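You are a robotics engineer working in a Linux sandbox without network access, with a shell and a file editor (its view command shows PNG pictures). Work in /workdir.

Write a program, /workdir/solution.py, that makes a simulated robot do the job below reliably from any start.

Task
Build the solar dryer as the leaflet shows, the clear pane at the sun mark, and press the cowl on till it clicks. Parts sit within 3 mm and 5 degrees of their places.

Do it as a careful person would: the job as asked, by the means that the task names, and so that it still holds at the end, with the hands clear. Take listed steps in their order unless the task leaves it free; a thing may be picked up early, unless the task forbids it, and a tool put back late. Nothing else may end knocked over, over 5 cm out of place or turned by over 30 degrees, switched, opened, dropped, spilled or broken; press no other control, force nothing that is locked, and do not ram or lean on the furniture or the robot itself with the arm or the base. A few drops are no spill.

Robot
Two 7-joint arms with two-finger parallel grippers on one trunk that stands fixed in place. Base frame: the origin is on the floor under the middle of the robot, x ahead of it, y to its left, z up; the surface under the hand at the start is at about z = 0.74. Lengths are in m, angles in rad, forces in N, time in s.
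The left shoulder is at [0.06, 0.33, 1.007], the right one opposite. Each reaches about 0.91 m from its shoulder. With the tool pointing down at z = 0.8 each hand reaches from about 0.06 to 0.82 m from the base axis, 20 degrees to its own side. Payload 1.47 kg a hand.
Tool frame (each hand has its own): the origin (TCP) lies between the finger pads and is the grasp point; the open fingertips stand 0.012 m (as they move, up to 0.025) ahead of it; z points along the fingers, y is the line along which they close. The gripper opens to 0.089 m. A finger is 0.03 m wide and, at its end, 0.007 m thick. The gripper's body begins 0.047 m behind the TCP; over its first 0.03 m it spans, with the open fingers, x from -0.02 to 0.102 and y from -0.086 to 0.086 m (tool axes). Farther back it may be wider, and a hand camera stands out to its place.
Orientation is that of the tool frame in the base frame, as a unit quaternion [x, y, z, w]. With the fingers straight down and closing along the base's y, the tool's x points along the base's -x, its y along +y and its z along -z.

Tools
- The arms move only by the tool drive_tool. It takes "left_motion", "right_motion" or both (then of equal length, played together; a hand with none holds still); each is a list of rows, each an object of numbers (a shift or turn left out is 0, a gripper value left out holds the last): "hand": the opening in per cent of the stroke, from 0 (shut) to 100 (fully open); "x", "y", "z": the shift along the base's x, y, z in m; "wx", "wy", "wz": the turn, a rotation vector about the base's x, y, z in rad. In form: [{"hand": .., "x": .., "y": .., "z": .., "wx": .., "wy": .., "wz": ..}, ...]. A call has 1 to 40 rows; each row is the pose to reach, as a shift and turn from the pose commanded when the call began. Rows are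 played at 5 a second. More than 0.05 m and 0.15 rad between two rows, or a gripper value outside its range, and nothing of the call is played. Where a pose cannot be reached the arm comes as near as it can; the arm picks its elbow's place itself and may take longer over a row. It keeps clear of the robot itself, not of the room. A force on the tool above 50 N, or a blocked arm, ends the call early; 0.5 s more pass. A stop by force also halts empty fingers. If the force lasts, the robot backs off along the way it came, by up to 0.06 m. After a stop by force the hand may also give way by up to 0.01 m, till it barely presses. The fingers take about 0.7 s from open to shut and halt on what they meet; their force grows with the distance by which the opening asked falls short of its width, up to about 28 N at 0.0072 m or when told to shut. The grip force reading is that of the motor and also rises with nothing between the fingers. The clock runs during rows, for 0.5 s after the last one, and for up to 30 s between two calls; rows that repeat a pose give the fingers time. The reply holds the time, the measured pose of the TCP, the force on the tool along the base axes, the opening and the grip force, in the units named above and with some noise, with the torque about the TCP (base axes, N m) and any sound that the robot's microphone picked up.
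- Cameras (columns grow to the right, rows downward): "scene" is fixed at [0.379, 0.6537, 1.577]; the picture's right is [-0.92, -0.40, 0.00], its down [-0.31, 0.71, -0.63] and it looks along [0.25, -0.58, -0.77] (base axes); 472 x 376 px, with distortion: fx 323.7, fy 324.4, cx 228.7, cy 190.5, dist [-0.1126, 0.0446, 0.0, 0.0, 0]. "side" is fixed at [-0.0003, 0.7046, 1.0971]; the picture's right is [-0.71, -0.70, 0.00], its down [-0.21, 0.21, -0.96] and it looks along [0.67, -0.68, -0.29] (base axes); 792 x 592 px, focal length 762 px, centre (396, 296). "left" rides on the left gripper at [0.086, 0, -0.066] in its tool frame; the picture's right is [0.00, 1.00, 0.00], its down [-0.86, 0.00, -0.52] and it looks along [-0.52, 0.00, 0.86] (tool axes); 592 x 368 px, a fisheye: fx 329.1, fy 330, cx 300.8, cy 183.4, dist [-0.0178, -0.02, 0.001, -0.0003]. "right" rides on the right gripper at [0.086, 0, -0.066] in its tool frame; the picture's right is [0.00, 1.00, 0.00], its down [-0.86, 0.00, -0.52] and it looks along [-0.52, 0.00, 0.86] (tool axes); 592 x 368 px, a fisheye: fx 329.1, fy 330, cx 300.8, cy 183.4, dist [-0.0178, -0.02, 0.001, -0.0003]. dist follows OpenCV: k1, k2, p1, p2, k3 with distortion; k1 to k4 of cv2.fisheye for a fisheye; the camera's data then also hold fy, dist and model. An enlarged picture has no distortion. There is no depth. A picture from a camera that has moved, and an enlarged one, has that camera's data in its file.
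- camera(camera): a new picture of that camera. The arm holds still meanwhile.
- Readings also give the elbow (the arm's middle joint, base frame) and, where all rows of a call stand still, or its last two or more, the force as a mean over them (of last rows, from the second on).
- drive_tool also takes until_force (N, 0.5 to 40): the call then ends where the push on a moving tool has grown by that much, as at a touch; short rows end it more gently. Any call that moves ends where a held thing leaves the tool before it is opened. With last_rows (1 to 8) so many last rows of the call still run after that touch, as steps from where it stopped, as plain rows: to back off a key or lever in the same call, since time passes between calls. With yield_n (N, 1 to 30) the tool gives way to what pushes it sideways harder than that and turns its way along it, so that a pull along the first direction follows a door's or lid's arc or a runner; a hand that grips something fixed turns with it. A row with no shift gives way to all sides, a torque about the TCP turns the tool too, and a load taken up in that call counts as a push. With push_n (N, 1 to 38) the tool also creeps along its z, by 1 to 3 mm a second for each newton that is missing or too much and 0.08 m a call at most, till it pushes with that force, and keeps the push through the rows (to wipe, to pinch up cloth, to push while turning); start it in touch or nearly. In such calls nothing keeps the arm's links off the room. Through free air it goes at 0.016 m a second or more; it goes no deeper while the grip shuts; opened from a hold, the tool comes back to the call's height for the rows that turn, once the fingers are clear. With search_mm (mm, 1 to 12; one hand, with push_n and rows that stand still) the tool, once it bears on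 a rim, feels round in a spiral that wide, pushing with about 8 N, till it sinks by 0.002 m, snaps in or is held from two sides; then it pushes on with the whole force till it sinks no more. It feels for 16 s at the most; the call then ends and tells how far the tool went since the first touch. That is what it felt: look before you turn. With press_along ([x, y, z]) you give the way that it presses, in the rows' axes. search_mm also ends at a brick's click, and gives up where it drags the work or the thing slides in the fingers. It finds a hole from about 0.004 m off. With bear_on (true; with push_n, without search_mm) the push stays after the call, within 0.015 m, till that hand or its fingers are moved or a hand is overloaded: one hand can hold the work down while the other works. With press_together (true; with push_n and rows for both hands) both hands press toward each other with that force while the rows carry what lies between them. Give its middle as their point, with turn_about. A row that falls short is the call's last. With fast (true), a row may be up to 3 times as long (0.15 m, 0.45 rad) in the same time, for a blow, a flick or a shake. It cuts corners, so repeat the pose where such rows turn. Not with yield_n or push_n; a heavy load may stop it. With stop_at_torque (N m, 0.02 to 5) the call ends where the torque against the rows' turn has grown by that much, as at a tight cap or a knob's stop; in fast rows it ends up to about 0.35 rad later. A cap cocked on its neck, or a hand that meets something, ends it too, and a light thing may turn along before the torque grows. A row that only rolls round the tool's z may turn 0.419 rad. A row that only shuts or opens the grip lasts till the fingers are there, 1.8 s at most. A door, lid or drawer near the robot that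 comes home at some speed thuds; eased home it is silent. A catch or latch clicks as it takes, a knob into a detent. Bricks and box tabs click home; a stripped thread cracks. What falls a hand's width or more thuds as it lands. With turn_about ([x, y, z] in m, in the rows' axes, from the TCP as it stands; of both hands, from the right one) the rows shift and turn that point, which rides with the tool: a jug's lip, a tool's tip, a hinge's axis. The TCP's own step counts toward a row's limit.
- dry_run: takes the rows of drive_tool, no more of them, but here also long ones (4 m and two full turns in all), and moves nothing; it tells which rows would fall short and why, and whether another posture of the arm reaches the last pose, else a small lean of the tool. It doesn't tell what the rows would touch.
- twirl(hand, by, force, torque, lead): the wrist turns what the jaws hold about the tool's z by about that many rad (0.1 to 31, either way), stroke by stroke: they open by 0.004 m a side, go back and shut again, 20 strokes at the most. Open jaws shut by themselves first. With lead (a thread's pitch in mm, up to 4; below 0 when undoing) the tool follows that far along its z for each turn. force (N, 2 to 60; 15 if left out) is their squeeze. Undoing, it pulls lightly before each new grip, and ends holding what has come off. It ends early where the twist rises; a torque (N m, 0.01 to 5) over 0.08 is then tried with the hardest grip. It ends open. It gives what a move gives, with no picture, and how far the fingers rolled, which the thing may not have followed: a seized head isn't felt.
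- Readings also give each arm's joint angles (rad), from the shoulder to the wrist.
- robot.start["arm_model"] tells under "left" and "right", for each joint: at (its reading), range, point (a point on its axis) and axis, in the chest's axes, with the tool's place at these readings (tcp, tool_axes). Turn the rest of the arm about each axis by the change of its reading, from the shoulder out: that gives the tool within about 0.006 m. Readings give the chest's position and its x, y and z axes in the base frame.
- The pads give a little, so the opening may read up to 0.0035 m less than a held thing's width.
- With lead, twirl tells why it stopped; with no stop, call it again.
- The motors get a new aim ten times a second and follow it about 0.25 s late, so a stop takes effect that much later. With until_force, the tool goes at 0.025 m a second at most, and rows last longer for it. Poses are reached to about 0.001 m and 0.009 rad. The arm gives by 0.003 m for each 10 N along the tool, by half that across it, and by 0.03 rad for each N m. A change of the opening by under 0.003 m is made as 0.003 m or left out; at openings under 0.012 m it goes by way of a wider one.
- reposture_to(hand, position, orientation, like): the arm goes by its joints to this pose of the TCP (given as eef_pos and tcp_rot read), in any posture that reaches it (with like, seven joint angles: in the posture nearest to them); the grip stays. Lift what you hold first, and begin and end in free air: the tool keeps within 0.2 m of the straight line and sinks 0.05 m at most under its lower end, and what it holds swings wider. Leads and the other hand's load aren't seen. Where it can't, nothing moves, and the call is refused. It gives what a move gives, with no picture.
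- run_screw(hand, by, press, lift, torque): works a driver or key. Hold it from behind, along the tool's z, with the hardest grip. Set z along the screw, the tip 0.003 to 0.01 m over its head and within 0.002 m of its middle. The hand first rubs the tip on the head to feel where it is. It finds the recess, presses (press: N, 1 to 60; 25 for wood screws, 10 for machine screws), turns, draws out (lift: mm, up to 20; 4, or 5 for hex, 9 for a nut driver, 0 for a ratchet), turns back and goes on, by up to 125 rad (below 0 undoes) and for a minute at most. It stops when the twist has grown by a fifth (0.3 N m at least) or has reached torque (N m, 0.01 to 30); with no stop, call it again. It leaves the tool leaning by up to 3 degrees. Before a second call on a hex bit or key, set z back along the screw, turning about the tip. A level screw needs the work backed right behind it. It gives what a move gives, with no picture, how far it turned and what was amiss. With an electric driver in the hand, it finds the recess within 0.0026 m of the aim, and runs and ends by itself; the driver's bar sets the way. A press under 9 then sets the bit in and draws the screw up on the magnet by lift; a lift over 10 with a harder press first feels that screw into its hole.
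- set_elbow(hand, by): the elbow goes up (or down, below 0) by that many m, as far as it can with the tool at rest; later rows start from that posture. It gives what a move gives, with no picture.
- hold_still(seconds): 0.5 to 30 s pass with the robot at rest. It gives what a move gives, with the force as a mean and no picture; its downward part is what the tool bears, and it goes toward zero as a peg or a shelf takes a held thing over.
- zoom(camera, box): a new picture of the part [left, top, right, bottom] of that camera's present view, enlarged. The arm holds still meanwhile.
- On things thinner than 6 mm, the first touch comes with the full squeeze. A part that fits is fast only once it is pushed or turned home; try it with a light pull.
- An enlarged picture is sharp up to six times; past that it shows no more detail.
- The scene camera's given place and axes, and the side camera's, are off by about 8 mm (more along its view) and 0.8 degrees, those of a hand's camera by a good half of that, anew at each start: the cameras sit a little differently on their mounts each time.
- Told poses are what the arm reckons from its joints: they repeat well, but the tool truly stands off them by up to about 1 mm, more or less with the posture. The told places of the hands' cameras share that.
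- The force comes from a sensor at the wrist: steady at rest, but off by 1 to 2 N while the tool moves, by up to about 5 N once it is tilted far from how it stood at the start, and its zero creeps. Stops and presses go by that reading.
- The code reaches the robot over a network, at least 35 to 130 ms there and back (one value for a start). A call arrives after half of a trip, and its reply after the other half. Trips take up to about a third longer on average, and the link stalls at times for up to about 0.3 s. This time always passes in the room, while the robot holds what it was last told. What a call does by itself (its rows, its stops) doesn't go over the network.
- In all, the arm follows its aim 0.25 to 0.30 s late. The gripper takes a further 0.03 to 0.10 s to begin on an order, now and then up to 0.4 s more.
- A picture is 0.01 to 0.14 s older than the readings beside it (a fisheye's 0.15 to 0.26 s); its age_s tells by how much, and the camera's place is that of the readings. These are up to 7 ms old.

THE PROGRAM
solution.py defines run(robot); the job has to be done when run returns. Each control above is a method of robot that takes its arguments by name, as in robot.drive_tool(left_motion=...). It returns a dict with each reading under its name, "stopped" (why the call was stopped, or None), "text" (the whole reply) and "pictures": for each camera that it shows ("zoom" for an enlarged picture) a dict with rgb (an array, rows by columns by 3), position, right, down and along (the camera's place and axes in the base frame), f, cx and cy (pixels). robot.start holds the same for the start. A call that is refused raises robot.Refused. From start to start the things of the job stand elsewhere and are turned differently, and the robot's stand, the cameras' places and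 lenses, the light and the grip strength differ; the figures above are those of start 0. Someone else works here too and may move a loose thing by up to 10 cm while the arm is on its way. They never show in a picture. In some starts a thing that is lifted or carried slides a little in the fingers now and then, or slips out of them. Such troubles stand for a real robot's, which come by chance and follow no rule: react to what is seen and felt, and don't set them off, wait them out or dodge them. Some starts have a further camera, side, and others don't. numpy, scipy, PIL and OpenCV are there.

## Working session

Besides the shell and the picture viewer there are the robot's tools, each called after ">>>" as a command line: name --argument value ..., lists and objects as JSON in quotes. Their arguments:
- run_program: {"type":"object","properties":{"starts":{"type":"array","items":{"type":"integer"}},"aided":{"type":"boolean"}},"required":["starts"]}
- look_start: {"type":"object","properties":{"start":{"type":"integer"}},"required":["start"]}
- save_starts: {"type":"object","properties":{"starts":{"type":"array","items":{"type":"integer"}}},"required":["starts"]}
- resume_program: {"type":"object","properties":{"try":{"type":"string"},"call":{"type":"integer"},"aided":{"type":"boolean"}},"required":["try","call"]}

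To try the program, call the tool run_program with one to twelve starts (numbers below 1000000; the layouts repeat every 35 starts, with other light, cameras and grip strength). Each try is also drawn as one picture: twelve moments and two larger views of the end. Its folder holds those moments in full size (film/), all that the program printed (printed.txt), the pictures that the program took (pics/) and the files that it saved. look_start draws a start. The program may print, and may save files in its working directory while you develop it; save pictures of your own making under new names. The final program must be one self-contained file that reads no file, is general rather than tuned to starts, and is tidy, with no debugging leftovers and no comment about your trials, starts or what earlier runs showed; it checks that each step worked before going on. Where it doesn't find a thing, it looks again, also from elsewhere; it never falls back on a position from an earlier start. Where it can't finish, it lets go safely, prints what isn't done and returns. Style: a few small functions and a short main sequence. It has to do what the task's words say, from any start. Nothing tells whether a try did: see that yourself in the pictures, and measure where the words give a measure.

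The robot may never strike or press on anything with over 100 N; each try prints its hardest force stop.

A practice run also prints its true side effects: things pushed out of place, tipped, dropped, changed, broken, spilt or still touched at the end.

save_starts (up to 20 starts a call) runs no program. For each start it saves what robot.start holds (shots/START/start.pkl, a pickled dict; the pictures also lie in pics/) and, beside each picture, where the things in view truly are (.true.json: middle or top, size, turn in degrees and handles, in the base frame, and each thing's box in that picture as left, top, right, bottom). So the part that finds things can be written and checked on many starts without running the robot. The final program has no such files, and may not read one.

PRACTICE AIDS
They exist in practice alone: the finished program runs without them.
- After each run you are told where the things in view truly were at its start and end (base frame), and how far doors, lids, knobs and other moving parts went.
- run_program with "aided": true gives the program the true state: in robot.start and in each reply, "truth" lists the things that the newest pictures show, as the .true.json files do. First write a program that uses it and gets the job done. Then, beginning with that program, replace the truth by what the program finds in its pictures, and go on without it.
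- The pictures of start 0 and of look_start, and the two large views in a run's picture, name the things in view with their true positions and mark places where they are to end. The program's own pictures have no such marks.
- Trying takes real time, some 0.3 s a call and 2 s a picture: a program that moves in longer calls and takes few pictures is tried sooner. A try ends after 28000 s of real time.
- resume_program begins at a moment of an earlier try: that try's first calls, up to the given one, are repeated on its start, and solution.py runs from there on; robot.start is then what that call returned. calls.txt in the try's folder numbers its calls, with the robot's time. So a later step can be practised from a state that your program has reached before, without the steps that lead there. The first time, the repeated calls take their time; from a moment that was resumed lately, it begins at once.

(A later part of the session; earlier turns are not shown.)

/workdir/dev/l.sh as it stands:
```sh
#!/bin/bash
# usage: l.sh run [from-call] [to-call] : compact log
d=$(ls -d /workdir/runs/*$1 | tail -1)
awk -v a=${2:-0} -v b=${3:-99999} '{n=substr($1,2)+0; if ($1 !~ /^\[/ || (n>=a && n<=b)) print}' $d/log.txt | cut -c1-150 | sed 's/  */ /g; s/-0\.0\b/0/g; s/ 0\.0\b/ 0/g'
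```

```bash
cd /workdir && dev/l.sh 025_start50 183 300 | grep -v "base +" | cut -c1-160 | uniq | head -60
```

```text
[187 365s] fit#119 stand + l 0.64 d= 0.3 0.1 0 0 0 0
[187 365s] fit#120 post l 0.81 d= 0 0.1 0 0 0 0
[187 365s] plan post left cost 0.78 pick [597. 406. 888.] hd 17 tilt 0 put [ 569. -132. 890.] hd 90
[190 369s] fit#121 stand + l 0.76 d= 0.2 0.3 0 0 0 0.1
[190 369s] fit#122 post l 0.77 d= -0.1 -0.2 0 -0.1 0 0
[192 375s] took, width 0.0239
[194 378s] drawn load 0.40
[194 378s] way [596 406 954] [595 356 954] [ 595 356 1004] [ 594 331 1004] [ 594 331 1052] [ 586 57 1052] [586 57 954] [583 -43 954] [583 -43 
[195 380s] stopped: stopped in row 2 (left hand): the held thing left the tool; the commanded pose is now the measured one
[195 380s] !! Trying again: the post slipped out.
[224 432s] fit#133.. best post 0.28 d= -8.6 23.8 157.0 -171.2 1.8 -171.0
[224 432s] fit#145.. best post 20.80 d= 0.3 -0.1 0.2 0 -0.1 -0.8
[224 432s] fit#153 post lll 0.52 d= 0 0 -0.1 0 0 -0.1
[224 432s] examine#133 post 0.28 from [673. 430. 825.] to [686. 432. 820.] lean 2
[230 448s] fit#154.. best post 0.27 d= 17.9 9.3 0 4.5 3.2 -77.1
[230 448s] fit#166.. best post 17.68 d= 0.1 -0.1 -0.7 0 0 -0.2
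[230 448s] fit#174 post lll 0.49 d= -0.1 0 -0.1 0 0.1 -0.1
[230 448s] examine#154 post 0.27 from [672. 429. 820.] to [684. 434. 818.] lean 2
[236 465s] fit#175.. best post 0.32 d= 96.9 0.4 -3.6 3.7 1.7 -86.3
[236 465s] fit#187.. best post 34.09 d= 0 -0.2 -0.3 -0.1 0 -0.7
[236 465s] fit#195 post lll 0.47 d= 0 0.2 -0.3 -0.2 0 -0.2
[236 465s] examine#175 post 0.31 from [598. 409. 822.] to [686. 434. 815.] lean 2
[236 465s] FOUND post True [688. 435. 823.] lean 0 yaw -70 truth [667. 426. 829.] tilt 14 yaw -73.0
[236 465s] MOUNT post
[236 465s] plan post left cost 1.35 pick [688. 435. 882.] hd 20 tilt 0 put [ 569. -132. 890.] hd 180
[238 474s] fit#196 post + l 0.30 d= 0.8 -6.6 0 0 0 -2.8
[238 474s] fit#197 post + l 0.30 d= -0.2 0.1 0 0 0 -1.0
[239 474s] spot post 0.26 675.0 431.5 740.0 0 0 8.2 moved 14
[240 474s] fit#201 post + l 0.21 d= -0.9 -0.3 0 0 0 1.8
[240 474s] fit#202 post + l 0.21 d= 0 0 0 0 0 0.2
[260 511s] fit#211.. best post 0.31 d= 93.2 2.8 -6.2 1.0 0.7 -85.7
[260 511s] fit#223.. best post 33.37 d= 0.1 -0.2 -1.7 -0.5 -0.1 -0.6
[260 511s] fit#231 post lll 0.46 d= 0 0.1 -0.4 -0.1 0 -0.1
[260 511s] examine#211 post 0.30 from [598. 405. 823.] to [686. 434. 816.] lean 1
[260 511s] FOUND post True [686. 435. 823.] lean 0 yaw -69 truth [667. 426. 829.] tilt 14 yaw -73.0
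[260 511s] plan post left cost 1.44 pick [686. 435. 882.] hd 21 tilt 0 put [ 569. -132. 890.] hd 180
[262 521s] fit#232 post + l 0.30 d= 1.3 -4.9 0 0 0 -2.1
[262 521s] fit#233 post + l 0.26 d= -0.4 -0.1 0 0 0 -0.9
[263 521s] spot post 0.35 664.5 428.7 740.0 0 0 8.2 moved 23
[264 521s] fit#237 post + l 0.26 d= 5.9 0.1 0 0 0 2.9
[264 521s] fit#238 post + l 0.25 d= 0.2 0 0 0 0 0.6
[284 557s] fit#247.. best post 0.24 d= 16.7 -37.4 158.9 171.3 12.5 -97.6
[284 557s] fit#259.. best post 16.47 d= 0 -0.2 0 -0.1 0 -0.2
[284 557s] fit#267 post lll 0.55 d= 0 0 -0.3 -0.1 0 -0.1
[284 557s] examine#247 post 0.24 from [687. 450. 827.] to [685. 432. 814.] lean 1
[290 575s] fit#268.. best post 0.19 d= -77.6 55.2 144.2 178.9 -29.7 33.4
[290 575s] fit#280.. best post 18.81 d= 0 3.3 -1.5 -1.0 -0.1 179.4
[290 575s] fit#288 post lll 0.35 d= 0 -1.3 0.9 0.4 0 -0.2
[290 575s] examine#268 post 0.21 from [610. 412. 808.] to [691. 433. 815.] lean 5
[296 592s] fit#289.. best post 0.22 d= -15.4 8.5 -6.5 -5.8 -0.7 -132.9
[296 592s] fit#301.. best post 27.72 d= -2.9 1.3 3.0 -0.7 0.4 -91.0
[296 592s] fit#309 post lll 0.65 d= -0.2 -0.4 0.3 -0.3 0.2 -0.1
[296 592s] examine#289 post 0.25 from [669. 435. 825.] to [671. 428. 821.] lean 10
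[296 592s] FOUND post True [672. 428. 827.] lean 10 yaw -73 truth [667. 426. 829.] tilt 14 yaw -73.0
[296 592s] plan post None
[296 592s] plan None left cost 0.61 pick [677. 430. 889.] hd 17 tilt 9 put [677. 430. 889.] hd 17
[298 602s] fit#310 post + l 0.70 d= -0.3 -0.8 0 0 0 0.1
[298 602s] fit#311 post + l 0.67 d= 0 0 0 0 0 0
[298 602s] plan post None
[298 602s] plan None left cost 0.48 pick [676. 430. 889.] hd 17 tilt 9 put [676. 430. 889.] hd 17
```

```bash
cd /workdir && dev/l.sh 025_start52 570 700 | grep -v "base +" | cut -c1-160 | uniq | head -70
```

```text
[572 1040s] IN thermometer False rel goal 0 0 32.9 0.1 0.2 -0.1 F [-0.4 1. -2.2] calls 3
[576 1042s] fit#364 roof rl 0.60 d= 0 0.1 0.1 -0.1 0 0
[576 1042s] fit#365.. best thermometer 0.72 d= 0 -0.3 -0.2 0.1 -0.2 0.1
[590 1062s] IN thermometer False rel goal 0.9 -0.4 2.7 0 -0.2 0 F [-0.4 0.5 -1.5] calls 14
[594 1064s] fit#372 roof rl 0.60 d= 0 0.1 0.1 -0.1 0 0
[594 1064s] fit#373.. best thermometer 0.72 d= 0.1 0.2 -0.3 0.1 0 0.2
[611 1087s] IN thermometer False rel goal -0.4 -0.5 2.5 -0.1 -0.1 -0.1 F [-0.8 0.6 -1.3] calls 17
[615 1090s] fit#380 roof rl 0.60 d= 0 0.1 0.1 -0.1 0 0
[615 1090s] fit#381.. best thermometer 0.72 d= -0.4 0.4 -0.1 0.2 0.2 0.1
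[628 1108s] IN thermometer False rel goal 0.8 -0.4 2.6 0 0.1 -0.3 F [-0.5 0.7 -1.3] calls 13
[629 1110s] !! Trying again: the thermometer did not go in.
[636 1121s] spot base 0.23 587.3 -15.4 740.0 0 0 -179.9 moved 29
[659 1150s] spot base 0.30 565.6 1.9 740.0 0 0 -90.3 moved 2
[659 1150s] MOUNT thermometer
[659 1150s] plan thermometer right cost 2.33 pick [ 350. -520. 1150.] hd 0 tilt 25 put [526. -56. 940.] hd -10
[659 1150s] way [ 350 -520 935] [ 511 -453 935] [ 618 -408 935] [ 618 -408 935] [ 563 -197 935] [ 554 -161 935] [ 554 -161 1009] [ 536 -91 10
[670 1176s] lookout 14 521.8 137.5 1057.7 180.0 29.0 100.0
[674 1182s] fit#398 roof rl 0.56 d= 0 0.1 0.1 -0.1 0 0
[674 1182s] fit#399.. best thermometer 0.73 d= 0.4 -0.5 -0.1 0 0.4 0.1
[680 1191s] IN thermometer False rel goal -0.3 -0.3 33.6 0 0.2 -0.1 F [-0.7 0.9 -2.2] calls 6
[684 1193s] fit#406 roof rl 0.60 d= -0.1 0.2 0.1 0 0 0
[684 1193s] fit#407.. best thermometer 0.73 d= -0.3 0.4 -0.1 0.2 -0.1 0.1
[700 1211s] IN thermometer False rel goal -0.2 -1.3 33.5 -0.1 0.2 -0.4 F [-0.8 0.5 -2.4] calls 16
```

```bash
cd /workdir; ls; ls runs 2>/dev/null | tail -20; wc -l src/*.py
```

```text
dev
pics
runs
shots
solution.py
src
start0
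023_start40
023_start42
023_start47
023_start6
024_start36
024_start37
024_start39
024_start41
024_start43
024_start46
024_start47
024_start6
025_start48
025_start49
025_start50
025_start51
025_start52
025_start53
025_start54
025_start72
   143 src/1_core.py
   262 src/2_parts.py
   122 src/3_vision.py
   107 src/4_search.py
   196 src/5_arm.py
   192 src/6_bench.py
   150 src/6_fallen.py
   289 src/7_plan.py
   615 src/8_steps.py
  2076 total
```

```bash
cd /workdir; cat src/1_core.py src/2_parts.py
```

```text
"""Builds the solar dryer in the order of its leaflet, guided by the two hand cameras and by touch."""
import contextlib
import functools
import itertools
import time
from types import SimpleNamespace

import cv2
import numpy as np
from scipy.ndimage import map_coordinates
from scipy.optimize import least_squares
from scipy.spatial import ConvexHull
from scipy.spatial.transform import Rotation

TABLE = 0.74
MM = 0.001
STROKE = 0.089
UP = np.array([0.0, 0.0, 1.0])


class Trouble(Exception):
    """A step did not work."""


# ---------------------------------------------------------------- poses (4 x 4 matrices)

def pose(p=(0, 0, 0), w=(0, 0, 0)):
    T = np.eye(4)
    T[:3, :3] = cv2.Rodrigues(np.array(w, float))[0]
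    T[:3, 3] = p
    return T


def flat(x=0.0, y=0.0, z=0.0, yaw=0.0):
    return pose((x, y, z), (0, 0, np.radians(yaw)))


def tool(p, heading, tilt):
    """Fingers down, tilted toward the heading (degrees), with the camera on the upper side."""
    return flat(*p, heading) @ pose(w=(0, -np.radians(tilt), 0)) @ np.diag([1.0, -1, -1, 1])


def shifted(T, d):
    return pose(d) @ T


def raised(T, by):
    return shifted(T, UP * by)


def backed(T, by):
    """A tool pose taken back from a grip: as steeply upward as the fingers can slide off."""
    way = UP - T[:3, 1] * T[2, 1]
    return shifted(T, by * way / np.linalg.norm(way))


def inv(T):
    return np.linalg.inv(T)


def apply(T, points):
    return np.asarray(points, float) @ T[:3, :3].T + T[:3, 3]


def turn_between(A, B):
    return Rotation.from_matrix(B[:3, :3] @ A[:3, :3].T).as_rotvec()


def turned(point, degrees):
    """A turn by this rotation vector about the point."""
    return pose(point, np.radians(degrees)) @ pose(-np.array(point))


def between(A, B, part):
    T = pose(w=turn_between(A, B) * part) @ A
    T[:3, 3] = A[:3, 3] + (B[:3, 3] - A[:3, 3]) * part
    return T


def angle(A, B):
    return np.degrees(np.linalg.norm(turn_between(A, B)))


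def yaw_of(T):
    return np.degrees(np.arctan2(T[1, 0], T[0, 0]))


def heading_of(T):
    """The yaw that a tool has when it is swung down the shortest way."""
    return np.degrees(np.arctan2(T[1, 0] + T[0, 1], T[0, 0] - T[1, 1]))


def lean_of(T):
    return np.degrees(np.arccos(np.clip(T[2, 2], -1, 1)))


def distance(A, B):
    return np.linalg.norm(A[:3, 3] - B[:3, 3])


def wrapped(degrees, period=360):
    return (degrees + period / 2) % period - period / 2


# ---------------------------------------------------------------- pictures

class View:
    """A hand camera's picture, with the lens and the place that it was taken from."""

    def __init__(self, picture, arm):
        self.lens, self.arm = picture, arm
        self.image = np.asarray(picture["rgb"], np.float32)
        self.told = pose(picture["position"])
        axes = np.array([picture["right"], picture["down"], picture["along"]]).T
        self.told[:3, :3] = Rotation.from_matrix(axes).as_matrix()
        self.hands = []

    @property
    def eye(self):
        return self.told @ self.arm.eye_error

    def project(self, points, eye=None):
        eye, lens = self.eye if eye is None else eye, self.lens
        c = (points - eye[:3, 3]) @ eye[:3, :3]
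        xy = c[..., :2] / np.maximum(c[..., 2:], 1e-3)
        if lens.get("model") == "fisheye":
            r = np.linalg.norm(xy, axis=-1, keepdims=True) + 1e-9
            a = np.minimum(np.arctan(r), 1.3)
            xy = xy / r * a * np.polyval([*lens["dist"][3::-1], 1], a * a)
        return xy * [lens["f"], lens.get("fy", lens["f"])] + [lens["cx"] - 0.5, lens["cy"] - 0.5]

    def inside(self, uv, border=3):
        return ((uv > border) & (uv < np.array(self.image.shape[1::-1]) - 1 - border)).all(-1)

    def paint(self, canvas, points, value):
        """Fills what a convex body covers in the picture."""
        if apply(inv(self.eye), points)[:, 2].min() > 0.01:
            cv2.fillConvexPoly(canvas, cv2.convexHull(self.project(points).astype(np.int32)), value)

    def sample(self, uv, image=None):
        uv = uv.astype(np.float32)
        return cv2.remap(self.image if image is None else image, uv[..., 0], uv[..., 1], cv2.INTER_LINEAR,
                         borderMode=cv2.BORDER_REPLICATE)


# ---------------------------------------------------------------- shapes (given in mm, kept in m)

def span(size):
    return (-size, size) if np.isscalar(size) else size


def box(x, y, z):
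    return np.array(list(itertools.product(span(x), span(y), span(z))), float)


def drum(radius, z, x=0, y=0):
    return np.vstack([ring(radius, level, x, y, 12)[:, :3] for level in z])


def line(a, b, pitch=5):
    """Points along an edge, each with the edge's direction."""
    a, b = np.array(a, float), np.array(b, float)
    length = np.linalg.norm(b - a)
    count = int(np.clip(length / pitch, 2, 16))
    parts = (np.arange(count)[:, None] + 0.75) / (count + 0.5)
    return np.hstack([a + (b - a) * parts, np.tile((b - a) / length, (count, 1))])


def path(corners, z, pitch=5):
    return np.vstack([line((*a, z), (*b, z), pitch) for a, b in zip(corners, corners[1:])])


def outline(x, y, z):
    (x0, x1), (y0, y1) = span(x), span(y)
    return path([(x0, y0), (x1, y0), (x1, y1), (x0, y1), (x0, y0)], z)


def uprights(x, y, z):
    return np.vstack([line((a, b, z[0]), (a, b, z[1])) for a in span(x) for b in span(y)])


def wire(x, y, z):
    return np.vstack([outline(x, y, z[0]), outline(x, y, z[1]), uprights(x, y, z)])


def ring(radius, z, x=0, y=0, count=32, arc=(0, 360)):
    a = np.radians(np.linspace(*arc, count, endpoint=False))
    return np.c_[x + radius * np.cos(a), y + radius * np.sin(a), z + 0 * a, -np.sin(a), np.cos(a), 0 * a]


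def patch(x, y, z, count=4):
    return np.array(list(itertools.product(np.linspace(*span(x), count), np.linspace(*span(y), count), [z])))


class Solid:
    """A convex body: its tint, the planes that bound it and points along its edges."""

    def __init__(self, corners, tint):
        corners, self.tint = np.asarray(corners) * MM, tint
        hull = ConvexHull(corners)
        self.planes, self.area = np.unique(hull.equations.round(6), axis=0), hull.area
        pairs = {tuple(sorted(pair)) for face in hull.simplices for pair in itertools.combinations(face, 2)}
        self.points = np.unique(np.vstack([
            np.linspace(corners[a], corners[b], 2 + int(np.linalg.norm(corners[a] - corners[b]) / 0.01))
            for a, b in pairs]).round(6), axis=0)

    def heights(self, points):
        return points @ self.planes[:, :3].T + self.planes[:, 3]

    def hides(self, points, eye, grown):
        a, b = self.heights(points) - grown, self.heights(eye) - grown
        part = a / (a - b + 1e-12)
        enters, leaves = np.where(a > 0, part, 0).max(1), np.where(b > 0, part, 1).min(1)
        return (enters < leaves) & ~((a > 0) & (b > 0)).any(1)


class Shape:
    """A kind of thing: its solids (the first `clear` hide nothing), edges, round walls and patches of colour.

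    It is the same in `ways` turns about its upright (0: in all); in `alike` turns only its marks tell them apart.
    The tints are those of the first solid and of the others."""

    def __init__(self, name, solids, edges=(), drums=(), colours=(), tints=("plain",), ways=1, alike=1, marks=(),
                 clear=0):
        self.name, self.drums, self.ways, self.alike = name, np.array(drums, float) * MM, ways, alike
        self.tints, self.solids = tints, [Solid(corners, tints[-1 if k else 0]) for k, corners in enumerate(solids)]
        self.opaque, self.middle = self.solids[clear:], np.mean(solids[0], axis=0) * MM
        self.points = np.vstack([solid.points for solid in self.solids])
        self.corners = box(*zip(self.points.min(0), self.points.max(0)))
        self.height, self.radius = self.points[:, 2].max(), np.linalg.norm(self.points, axis=1).max()
        self.bulk = np.mean(solids[clear], axis=0) * MM
        self.extent = np.linalg.norm(self.points - self.bulk, axis=1).max()
        self.edges = np.vstack([np.zeros((0, 6)), *edges, *marks]) * [MM, MM, MM, 1, 1, 1]
        self.colours = [(colour, points[:, :3] * MM) for colour, points in colours]
        self.marks = Shape(name, solids, marks) if marks else None

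    def edges_from(self, eye):
        """The edges, with the outlines that the round walls have for this eye."""
        edges = [self.edges]
        for (radius, *heights), sign in itertools.product(self.drums, (1, -1)):
            a = np.arctan2(eye[1], eye[0]) + sign * np.arccos(min(1, radius / np.hypot(*eye[:2])))
            edges.append(line(*[(radius * np.cos(a), radius * np.sin(a), z) for z in heights], 0.002))
        return np.vstack(edges)


CORNERS = [(-85, -65), (85, -65), (85, 65), (-85, 65)]
SUN, DIAL_HOLE = (0, -79), (60, -30)
SOCKETS = [((x - 12.55, x + 12.55), (y - 12.55, y + 12.55)) for x, y in CORNERS]
BASE = Shape(
    "base", [box(110, 90, (0, 22)), box(70, 58, (21, 22.3)), box(51, 29.6, (22, 26))],
    [wire(110, 90, (0, 22)), outline(70, 58, 22.6), *[outline(x, y, 22) for x, y in SOCKETS]],
    tints=("wood", "plain"), alike=2, marks=[ring(5.5, 22.2, *SUN, 24)],
    colours=[("wood", outline(103, 84, 22)), ("wood", outline(78, 66, 22)), ("dark", outline(63, 51, 22)),
             ("dark", patch(40, 30, 22)), ("!wood", outline(120, 100, 22))])
STONE = Shape(
    "stone", [box(44.7, 23.8, (0.8, 21.2))], [wire(44.7, 23.8, (0.8, 21.2))], ways=2,
    colours=[("speckled", patch(41, 20, 22, 5)), ("!speckled", outline(53, 32, 22))])
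GROOVES = [line((x, y, 20), (x, y, 154), 12) for x, y in ((12, -2.8), (12, 2.8), (-2.8, 12), (2.8, 12))]
NOTCH = [(12, -2.8), (6, -2.8), (6, 2.8), (12, 2.8)]
POST = Shape(
    "post", [box(12, 12, (0, 154)), drum(3.6, (154, 166))],
    [path([(12, -2.8), (12, -12), (-12, -12), (-12, 12), (-2.8, 12)], 154), path([(12, 2.8), (12, 12), (2.8, 12)], 154),
     uprights(12, 12, (0, 154)), outline(12, 12, 0), *GROOVES], [(3.9, 154, 163)],
    tints=("wood",), alike=4, marks=[path(NOTCH, 154, 1.3), path([(y, x) for x, y in NOTCH], 154, 1.3)],
    colours=[("wood", patch(7, 7, 154, 3)), ("wood", patch(7, 7, 84, 3))])
RUNNERS = (43.5, 88)
WALL = Shape(
    "runner wall", [box(58, 2, (0, 136)), *[box(51, (2, 22), (z - 7.5, z)) for z in RUNNERS],
                    *[box(51, (2, 11.7), (z, z + 8)) for z in RUNNERS]],
    [wire(58, 2, (0, 136)), *[line((-42, y, z + dz), (42, y, z + dz), 10) for z in RUNNERS
                              for y, dz in ((22, 0), (22, -7.5), (11.7, 0), (11.7, 8), (2, 8), (2, -7.5))],
     *[line((x, 2, z + dz), (x, 22, z + dz)) for x in (-51, 51) for z in RUNNERS for dz in (0, -7.5)]],
    colours=[("white", line((-52, 0, 136), (52, 0, 136)))], tints=("plain", "wood"))
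PANEL = Shape(
    "black panel", [box(78, 2, (0, 136))], [wire(78, 2, (0, 136))], ways=2,
    colours=[("dark", line((-72, 0, 130), (72, 0, 130)))])
PANE = Shape(
    "clear pane", [box(78, 2, (0, 136)), box(72, 2.3, (122, 136))],
    [wire(72, 2.3, (122, 136)), wire(78, 2, (0, 136))[::2],
     *[line((x, y, 122), (x, y, 136), 1.2) for x in (-72, 72) for y in (-2.3, 2.3)],
     *[line((x, -2.3, 136), (x, 2.3, 136), 0.6) for x in (-72, 72)]], ways=2, clear=1,
    colours=[("yellow", line((-68, 0, 130), (68, 0, 130)))], tints=("yellow",))
SIEVE = Shape(
    "sieve", [box(71.7, 56.2, (0, 3)), *[box(71.7, y, (0, 18)) for y in ((-56.2, -46.2), (46.2, 56.2))],
              *[box(x, 56.2, (0, 18)) for x in ((-71.7, -61.7), (61.7, 71.7))]],
    [wire(71.7, 56.2, (0, 18)), outline(61.7, 46.2, 18)], ways=2, tints=("plain", "wood"),
    colours=[("wood", outline(66.7, 51.2, 18)), ("grey", outline(50, 35, 18)), ("green", outline(84, 68, 18))])
ROOF = Shape(
    "roof", [box(110, 90, (0, 6)), drum(23, (6, 26))],
    [wire(110, 90, (0, 6)), ring(22.4, 26), ring(18.5, 26), *[ring(5.3, 6, x, y, 12) for x, y in CORNERS]],
    [(23, 6, 26)],
    [("red", outline(103, 83, 6)), ("red", outline(45, 45, 6)), ("!red", outline(118, 98, 6)),
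     ("!red", ring(20, 26))], tints=("red", "plain"), alike=2, marks=[ring(8, 6.3, *DIAL_HOLE, 24)])
PIPE = Shape(
    "pipe", [drum(17, (0, 70))], [ring(17, 0), ring(17, 70), ring(13.5, 70)], [(17, 0, 70)], ways=0,
    colours=[*[("black", ring(11, z, count=8)) for z in (10, 40, 70)], ("green", ring(27, 70)), ("green", ring(27, 10))])
COWL = Shape(
    "cowl", [np.vstack([drum(25, (22.5, 30.5)), [0, 0, 41]]), drum(21, (0, 22.5))],
    [ring(25, 30.5, count=64), ring(25, 22.5), ring(21, 0), ring(18, 0)], [(25, 22.5, 30.5), (21, 0, 11)], ways=0,
    colours=[("grey", ring(8, 36)), ("grey", ring(21, 31)), ("!grey", ring(31, 28))])
THERMOMETER = Shape(
    "thermometer", [np.vstack([drum(19, (28, 39.3)), drum(16.8, [41])]), drum(2.5, (0, 28))],
    [ring(16.8, 41), ring(2, 41, count=8), ring(19, 39.3), ring(19, 28.5)], [(19, 28.5, 39.3), (2.2, 4, 28), (2.2, 5, 27)],
    [("white", ring(6.5, 41)), ("!green", ring(15, 41)), ("!grey", ring(23.5, 39)), ("green", ring(28, 30))],
    alike=72, marks=[*[ring(radius, 41, arc=(-25, 210)) for radius in (10.7, 14)],
                     *[line(*[ring(r, 41, arc=(a, a))[0, :3] for r in (11, 13.7)], 0.6) for a in (-30, 50, 130, 210)]])
ROUND = (PIPE, COWL, THERMOMETER)
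STAND = Shape(
    "stand", [box(105, 25, (0, 18))], [wire(105, 25, (0, 18))], tints=("wood",),
    colours=[("wood", outline(99, 19, 18)), ("green", outline(118, 38, 18))])
RACK = Shape(
    "rack", [box(54, 96, (0, 22))], [wire(54, 96, (0, 22))], tints=("wood",),
    colours=[("wood", patch(46, 88, 22, 6)), ("!wood", outline(66, 122, 22))])
STAND_SLOTS = [(POST, flat(x * MM, 0, 0.006)) for x in (-82.5, -27.5, 27.5, 82.5)]
RACK_SLOTS = [(shape, flat(0, y * MM, 0.006, yaw) @ pose(w=(np.radians(lean), 0, 0))) for shape, y, yaw, lean in (
    (WALL, -71.3, 180, -3.5), (PANE, -24, 0, 1.4), (PANEL, 24, 0, 1.4), (WALL, 71.3, 0, -3.5))]


@functools.cache
def hand_shape(width):
    """The gripper at this opening, in its tool frame; its camera is left out of what hides things."""
    half = width / MM / 2
    tip = fingertip(width) / MM
    solids = [box((30, 110), 20, (-98, -62)), np.vstack([box(24, 52, (-46, -45)), box(38, 52, (-155, -90))]),
              box((-58, -33), 18, (-119, -80)), drum(42, (-270, -155))]
    for sign in ([1, 1, 1], [1, -1, 1]):
        solids += [box(16, (half, half + 7), (tip - 10, tip)) * sign,
                   box(16, (half, half + 14), (tip - 42, tip - 10)) * sign,
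                   np.vstack([box(12, (half, half + 20), (tip - 42, tip - 38)),
                              box(12, (20, 58 + 0.65 * half), (tip - 95, tip - 64))]) * sign]
    return Shape("hand", solids, clear=1)


def fingertip(width):
    """How far the fingertips stand ahead of the TCP."""
    return np.sqrt(0.055 ** 2 - (width / 2 - 0.0085) ** 2) - 0.0288


class Thing:
    """A shape at a pose. It goes along with its carrier, if it has one."""

    def __init__(self, shape, local=None, carrier=None):
        self.shape, self.carrier, self.local = shape, carrier, np.eye(4) if local is None else local
        self.origin = self.seat = self.grip = self.width = self.last_seen = None

    @property
    def pose(self):
        return self.carrier.pose @ self.local if self.carrier else self.local

    @pose.setter
    def pose(self, T):
        self.local = inv(self.carrier.pose) @ T if self.carrier else T

    @property
    def corners(self):
        return apply(self.pose, self.shape.corners)

    @property
    def middle(self):
        return apply(self.pose, self.shape.middle)

    @property
    def stands(self):
        """Whether it is upright on the table."""
        return lean_of(self.pose) < 3 and abs(self.pose[2, 3] - TABLE) < 0.003

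    @property
    def lost(self):
        return self.pose[2, 3] < TABLE / 2

    def forget(self):
        self.last_seen = self.last_seen if self.lost else self.pose
        self.carrier, self.local = None, np.eye(4)

    def attach(self, carrier):
        T, self.carrier = self.pose, carrier
        self.pose = T

    @property
    def root(self):
        return self.carrier.root if self.carrier else self

    def rides_on(self, other):
        return self is other or bool(self.carrier and self.carrier.rides_on(other))

    def hides(self, points, eye, grown):
        back = inv(self.pose)
        points, eye = apply(back, points), apply(back, eye)
        return np.any([solid.hides(points, eye, grown) for solid in self.shape.opaque], axis=0)

    def covers(self, points, margin):
        """Which of these points lie over or under the thing."""
        xy, corners = apply(inv(self.pose), points)[..., :2], self.shape.corners[:, :2]
        return ((xy > corners[0] - margin) & (xy < corners[-1] + margin)).all(-1)

    def gap_to(self, points, far=0.05):
        """About how near the nearest of these points is, up to `far`."""
        points, corners = apply(inv(self.pose), points), self.shape.corners
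        points = points[((points > corners[0] - far) & (points < corners[-1] + far)).all(1)]
        return min(solid.heights(points).max(1).min(initial=far) for solid in self.shape.solids)

    def gap(self, other):
        if self.shape.radius + other.shape.radius + 0.05 < distance(self.pose, other.pose):
            return 0.05
        return min(a.gap_to(apply(b.pose, b.shape.points)) for a, b in ((self, other), (other, self)))
```

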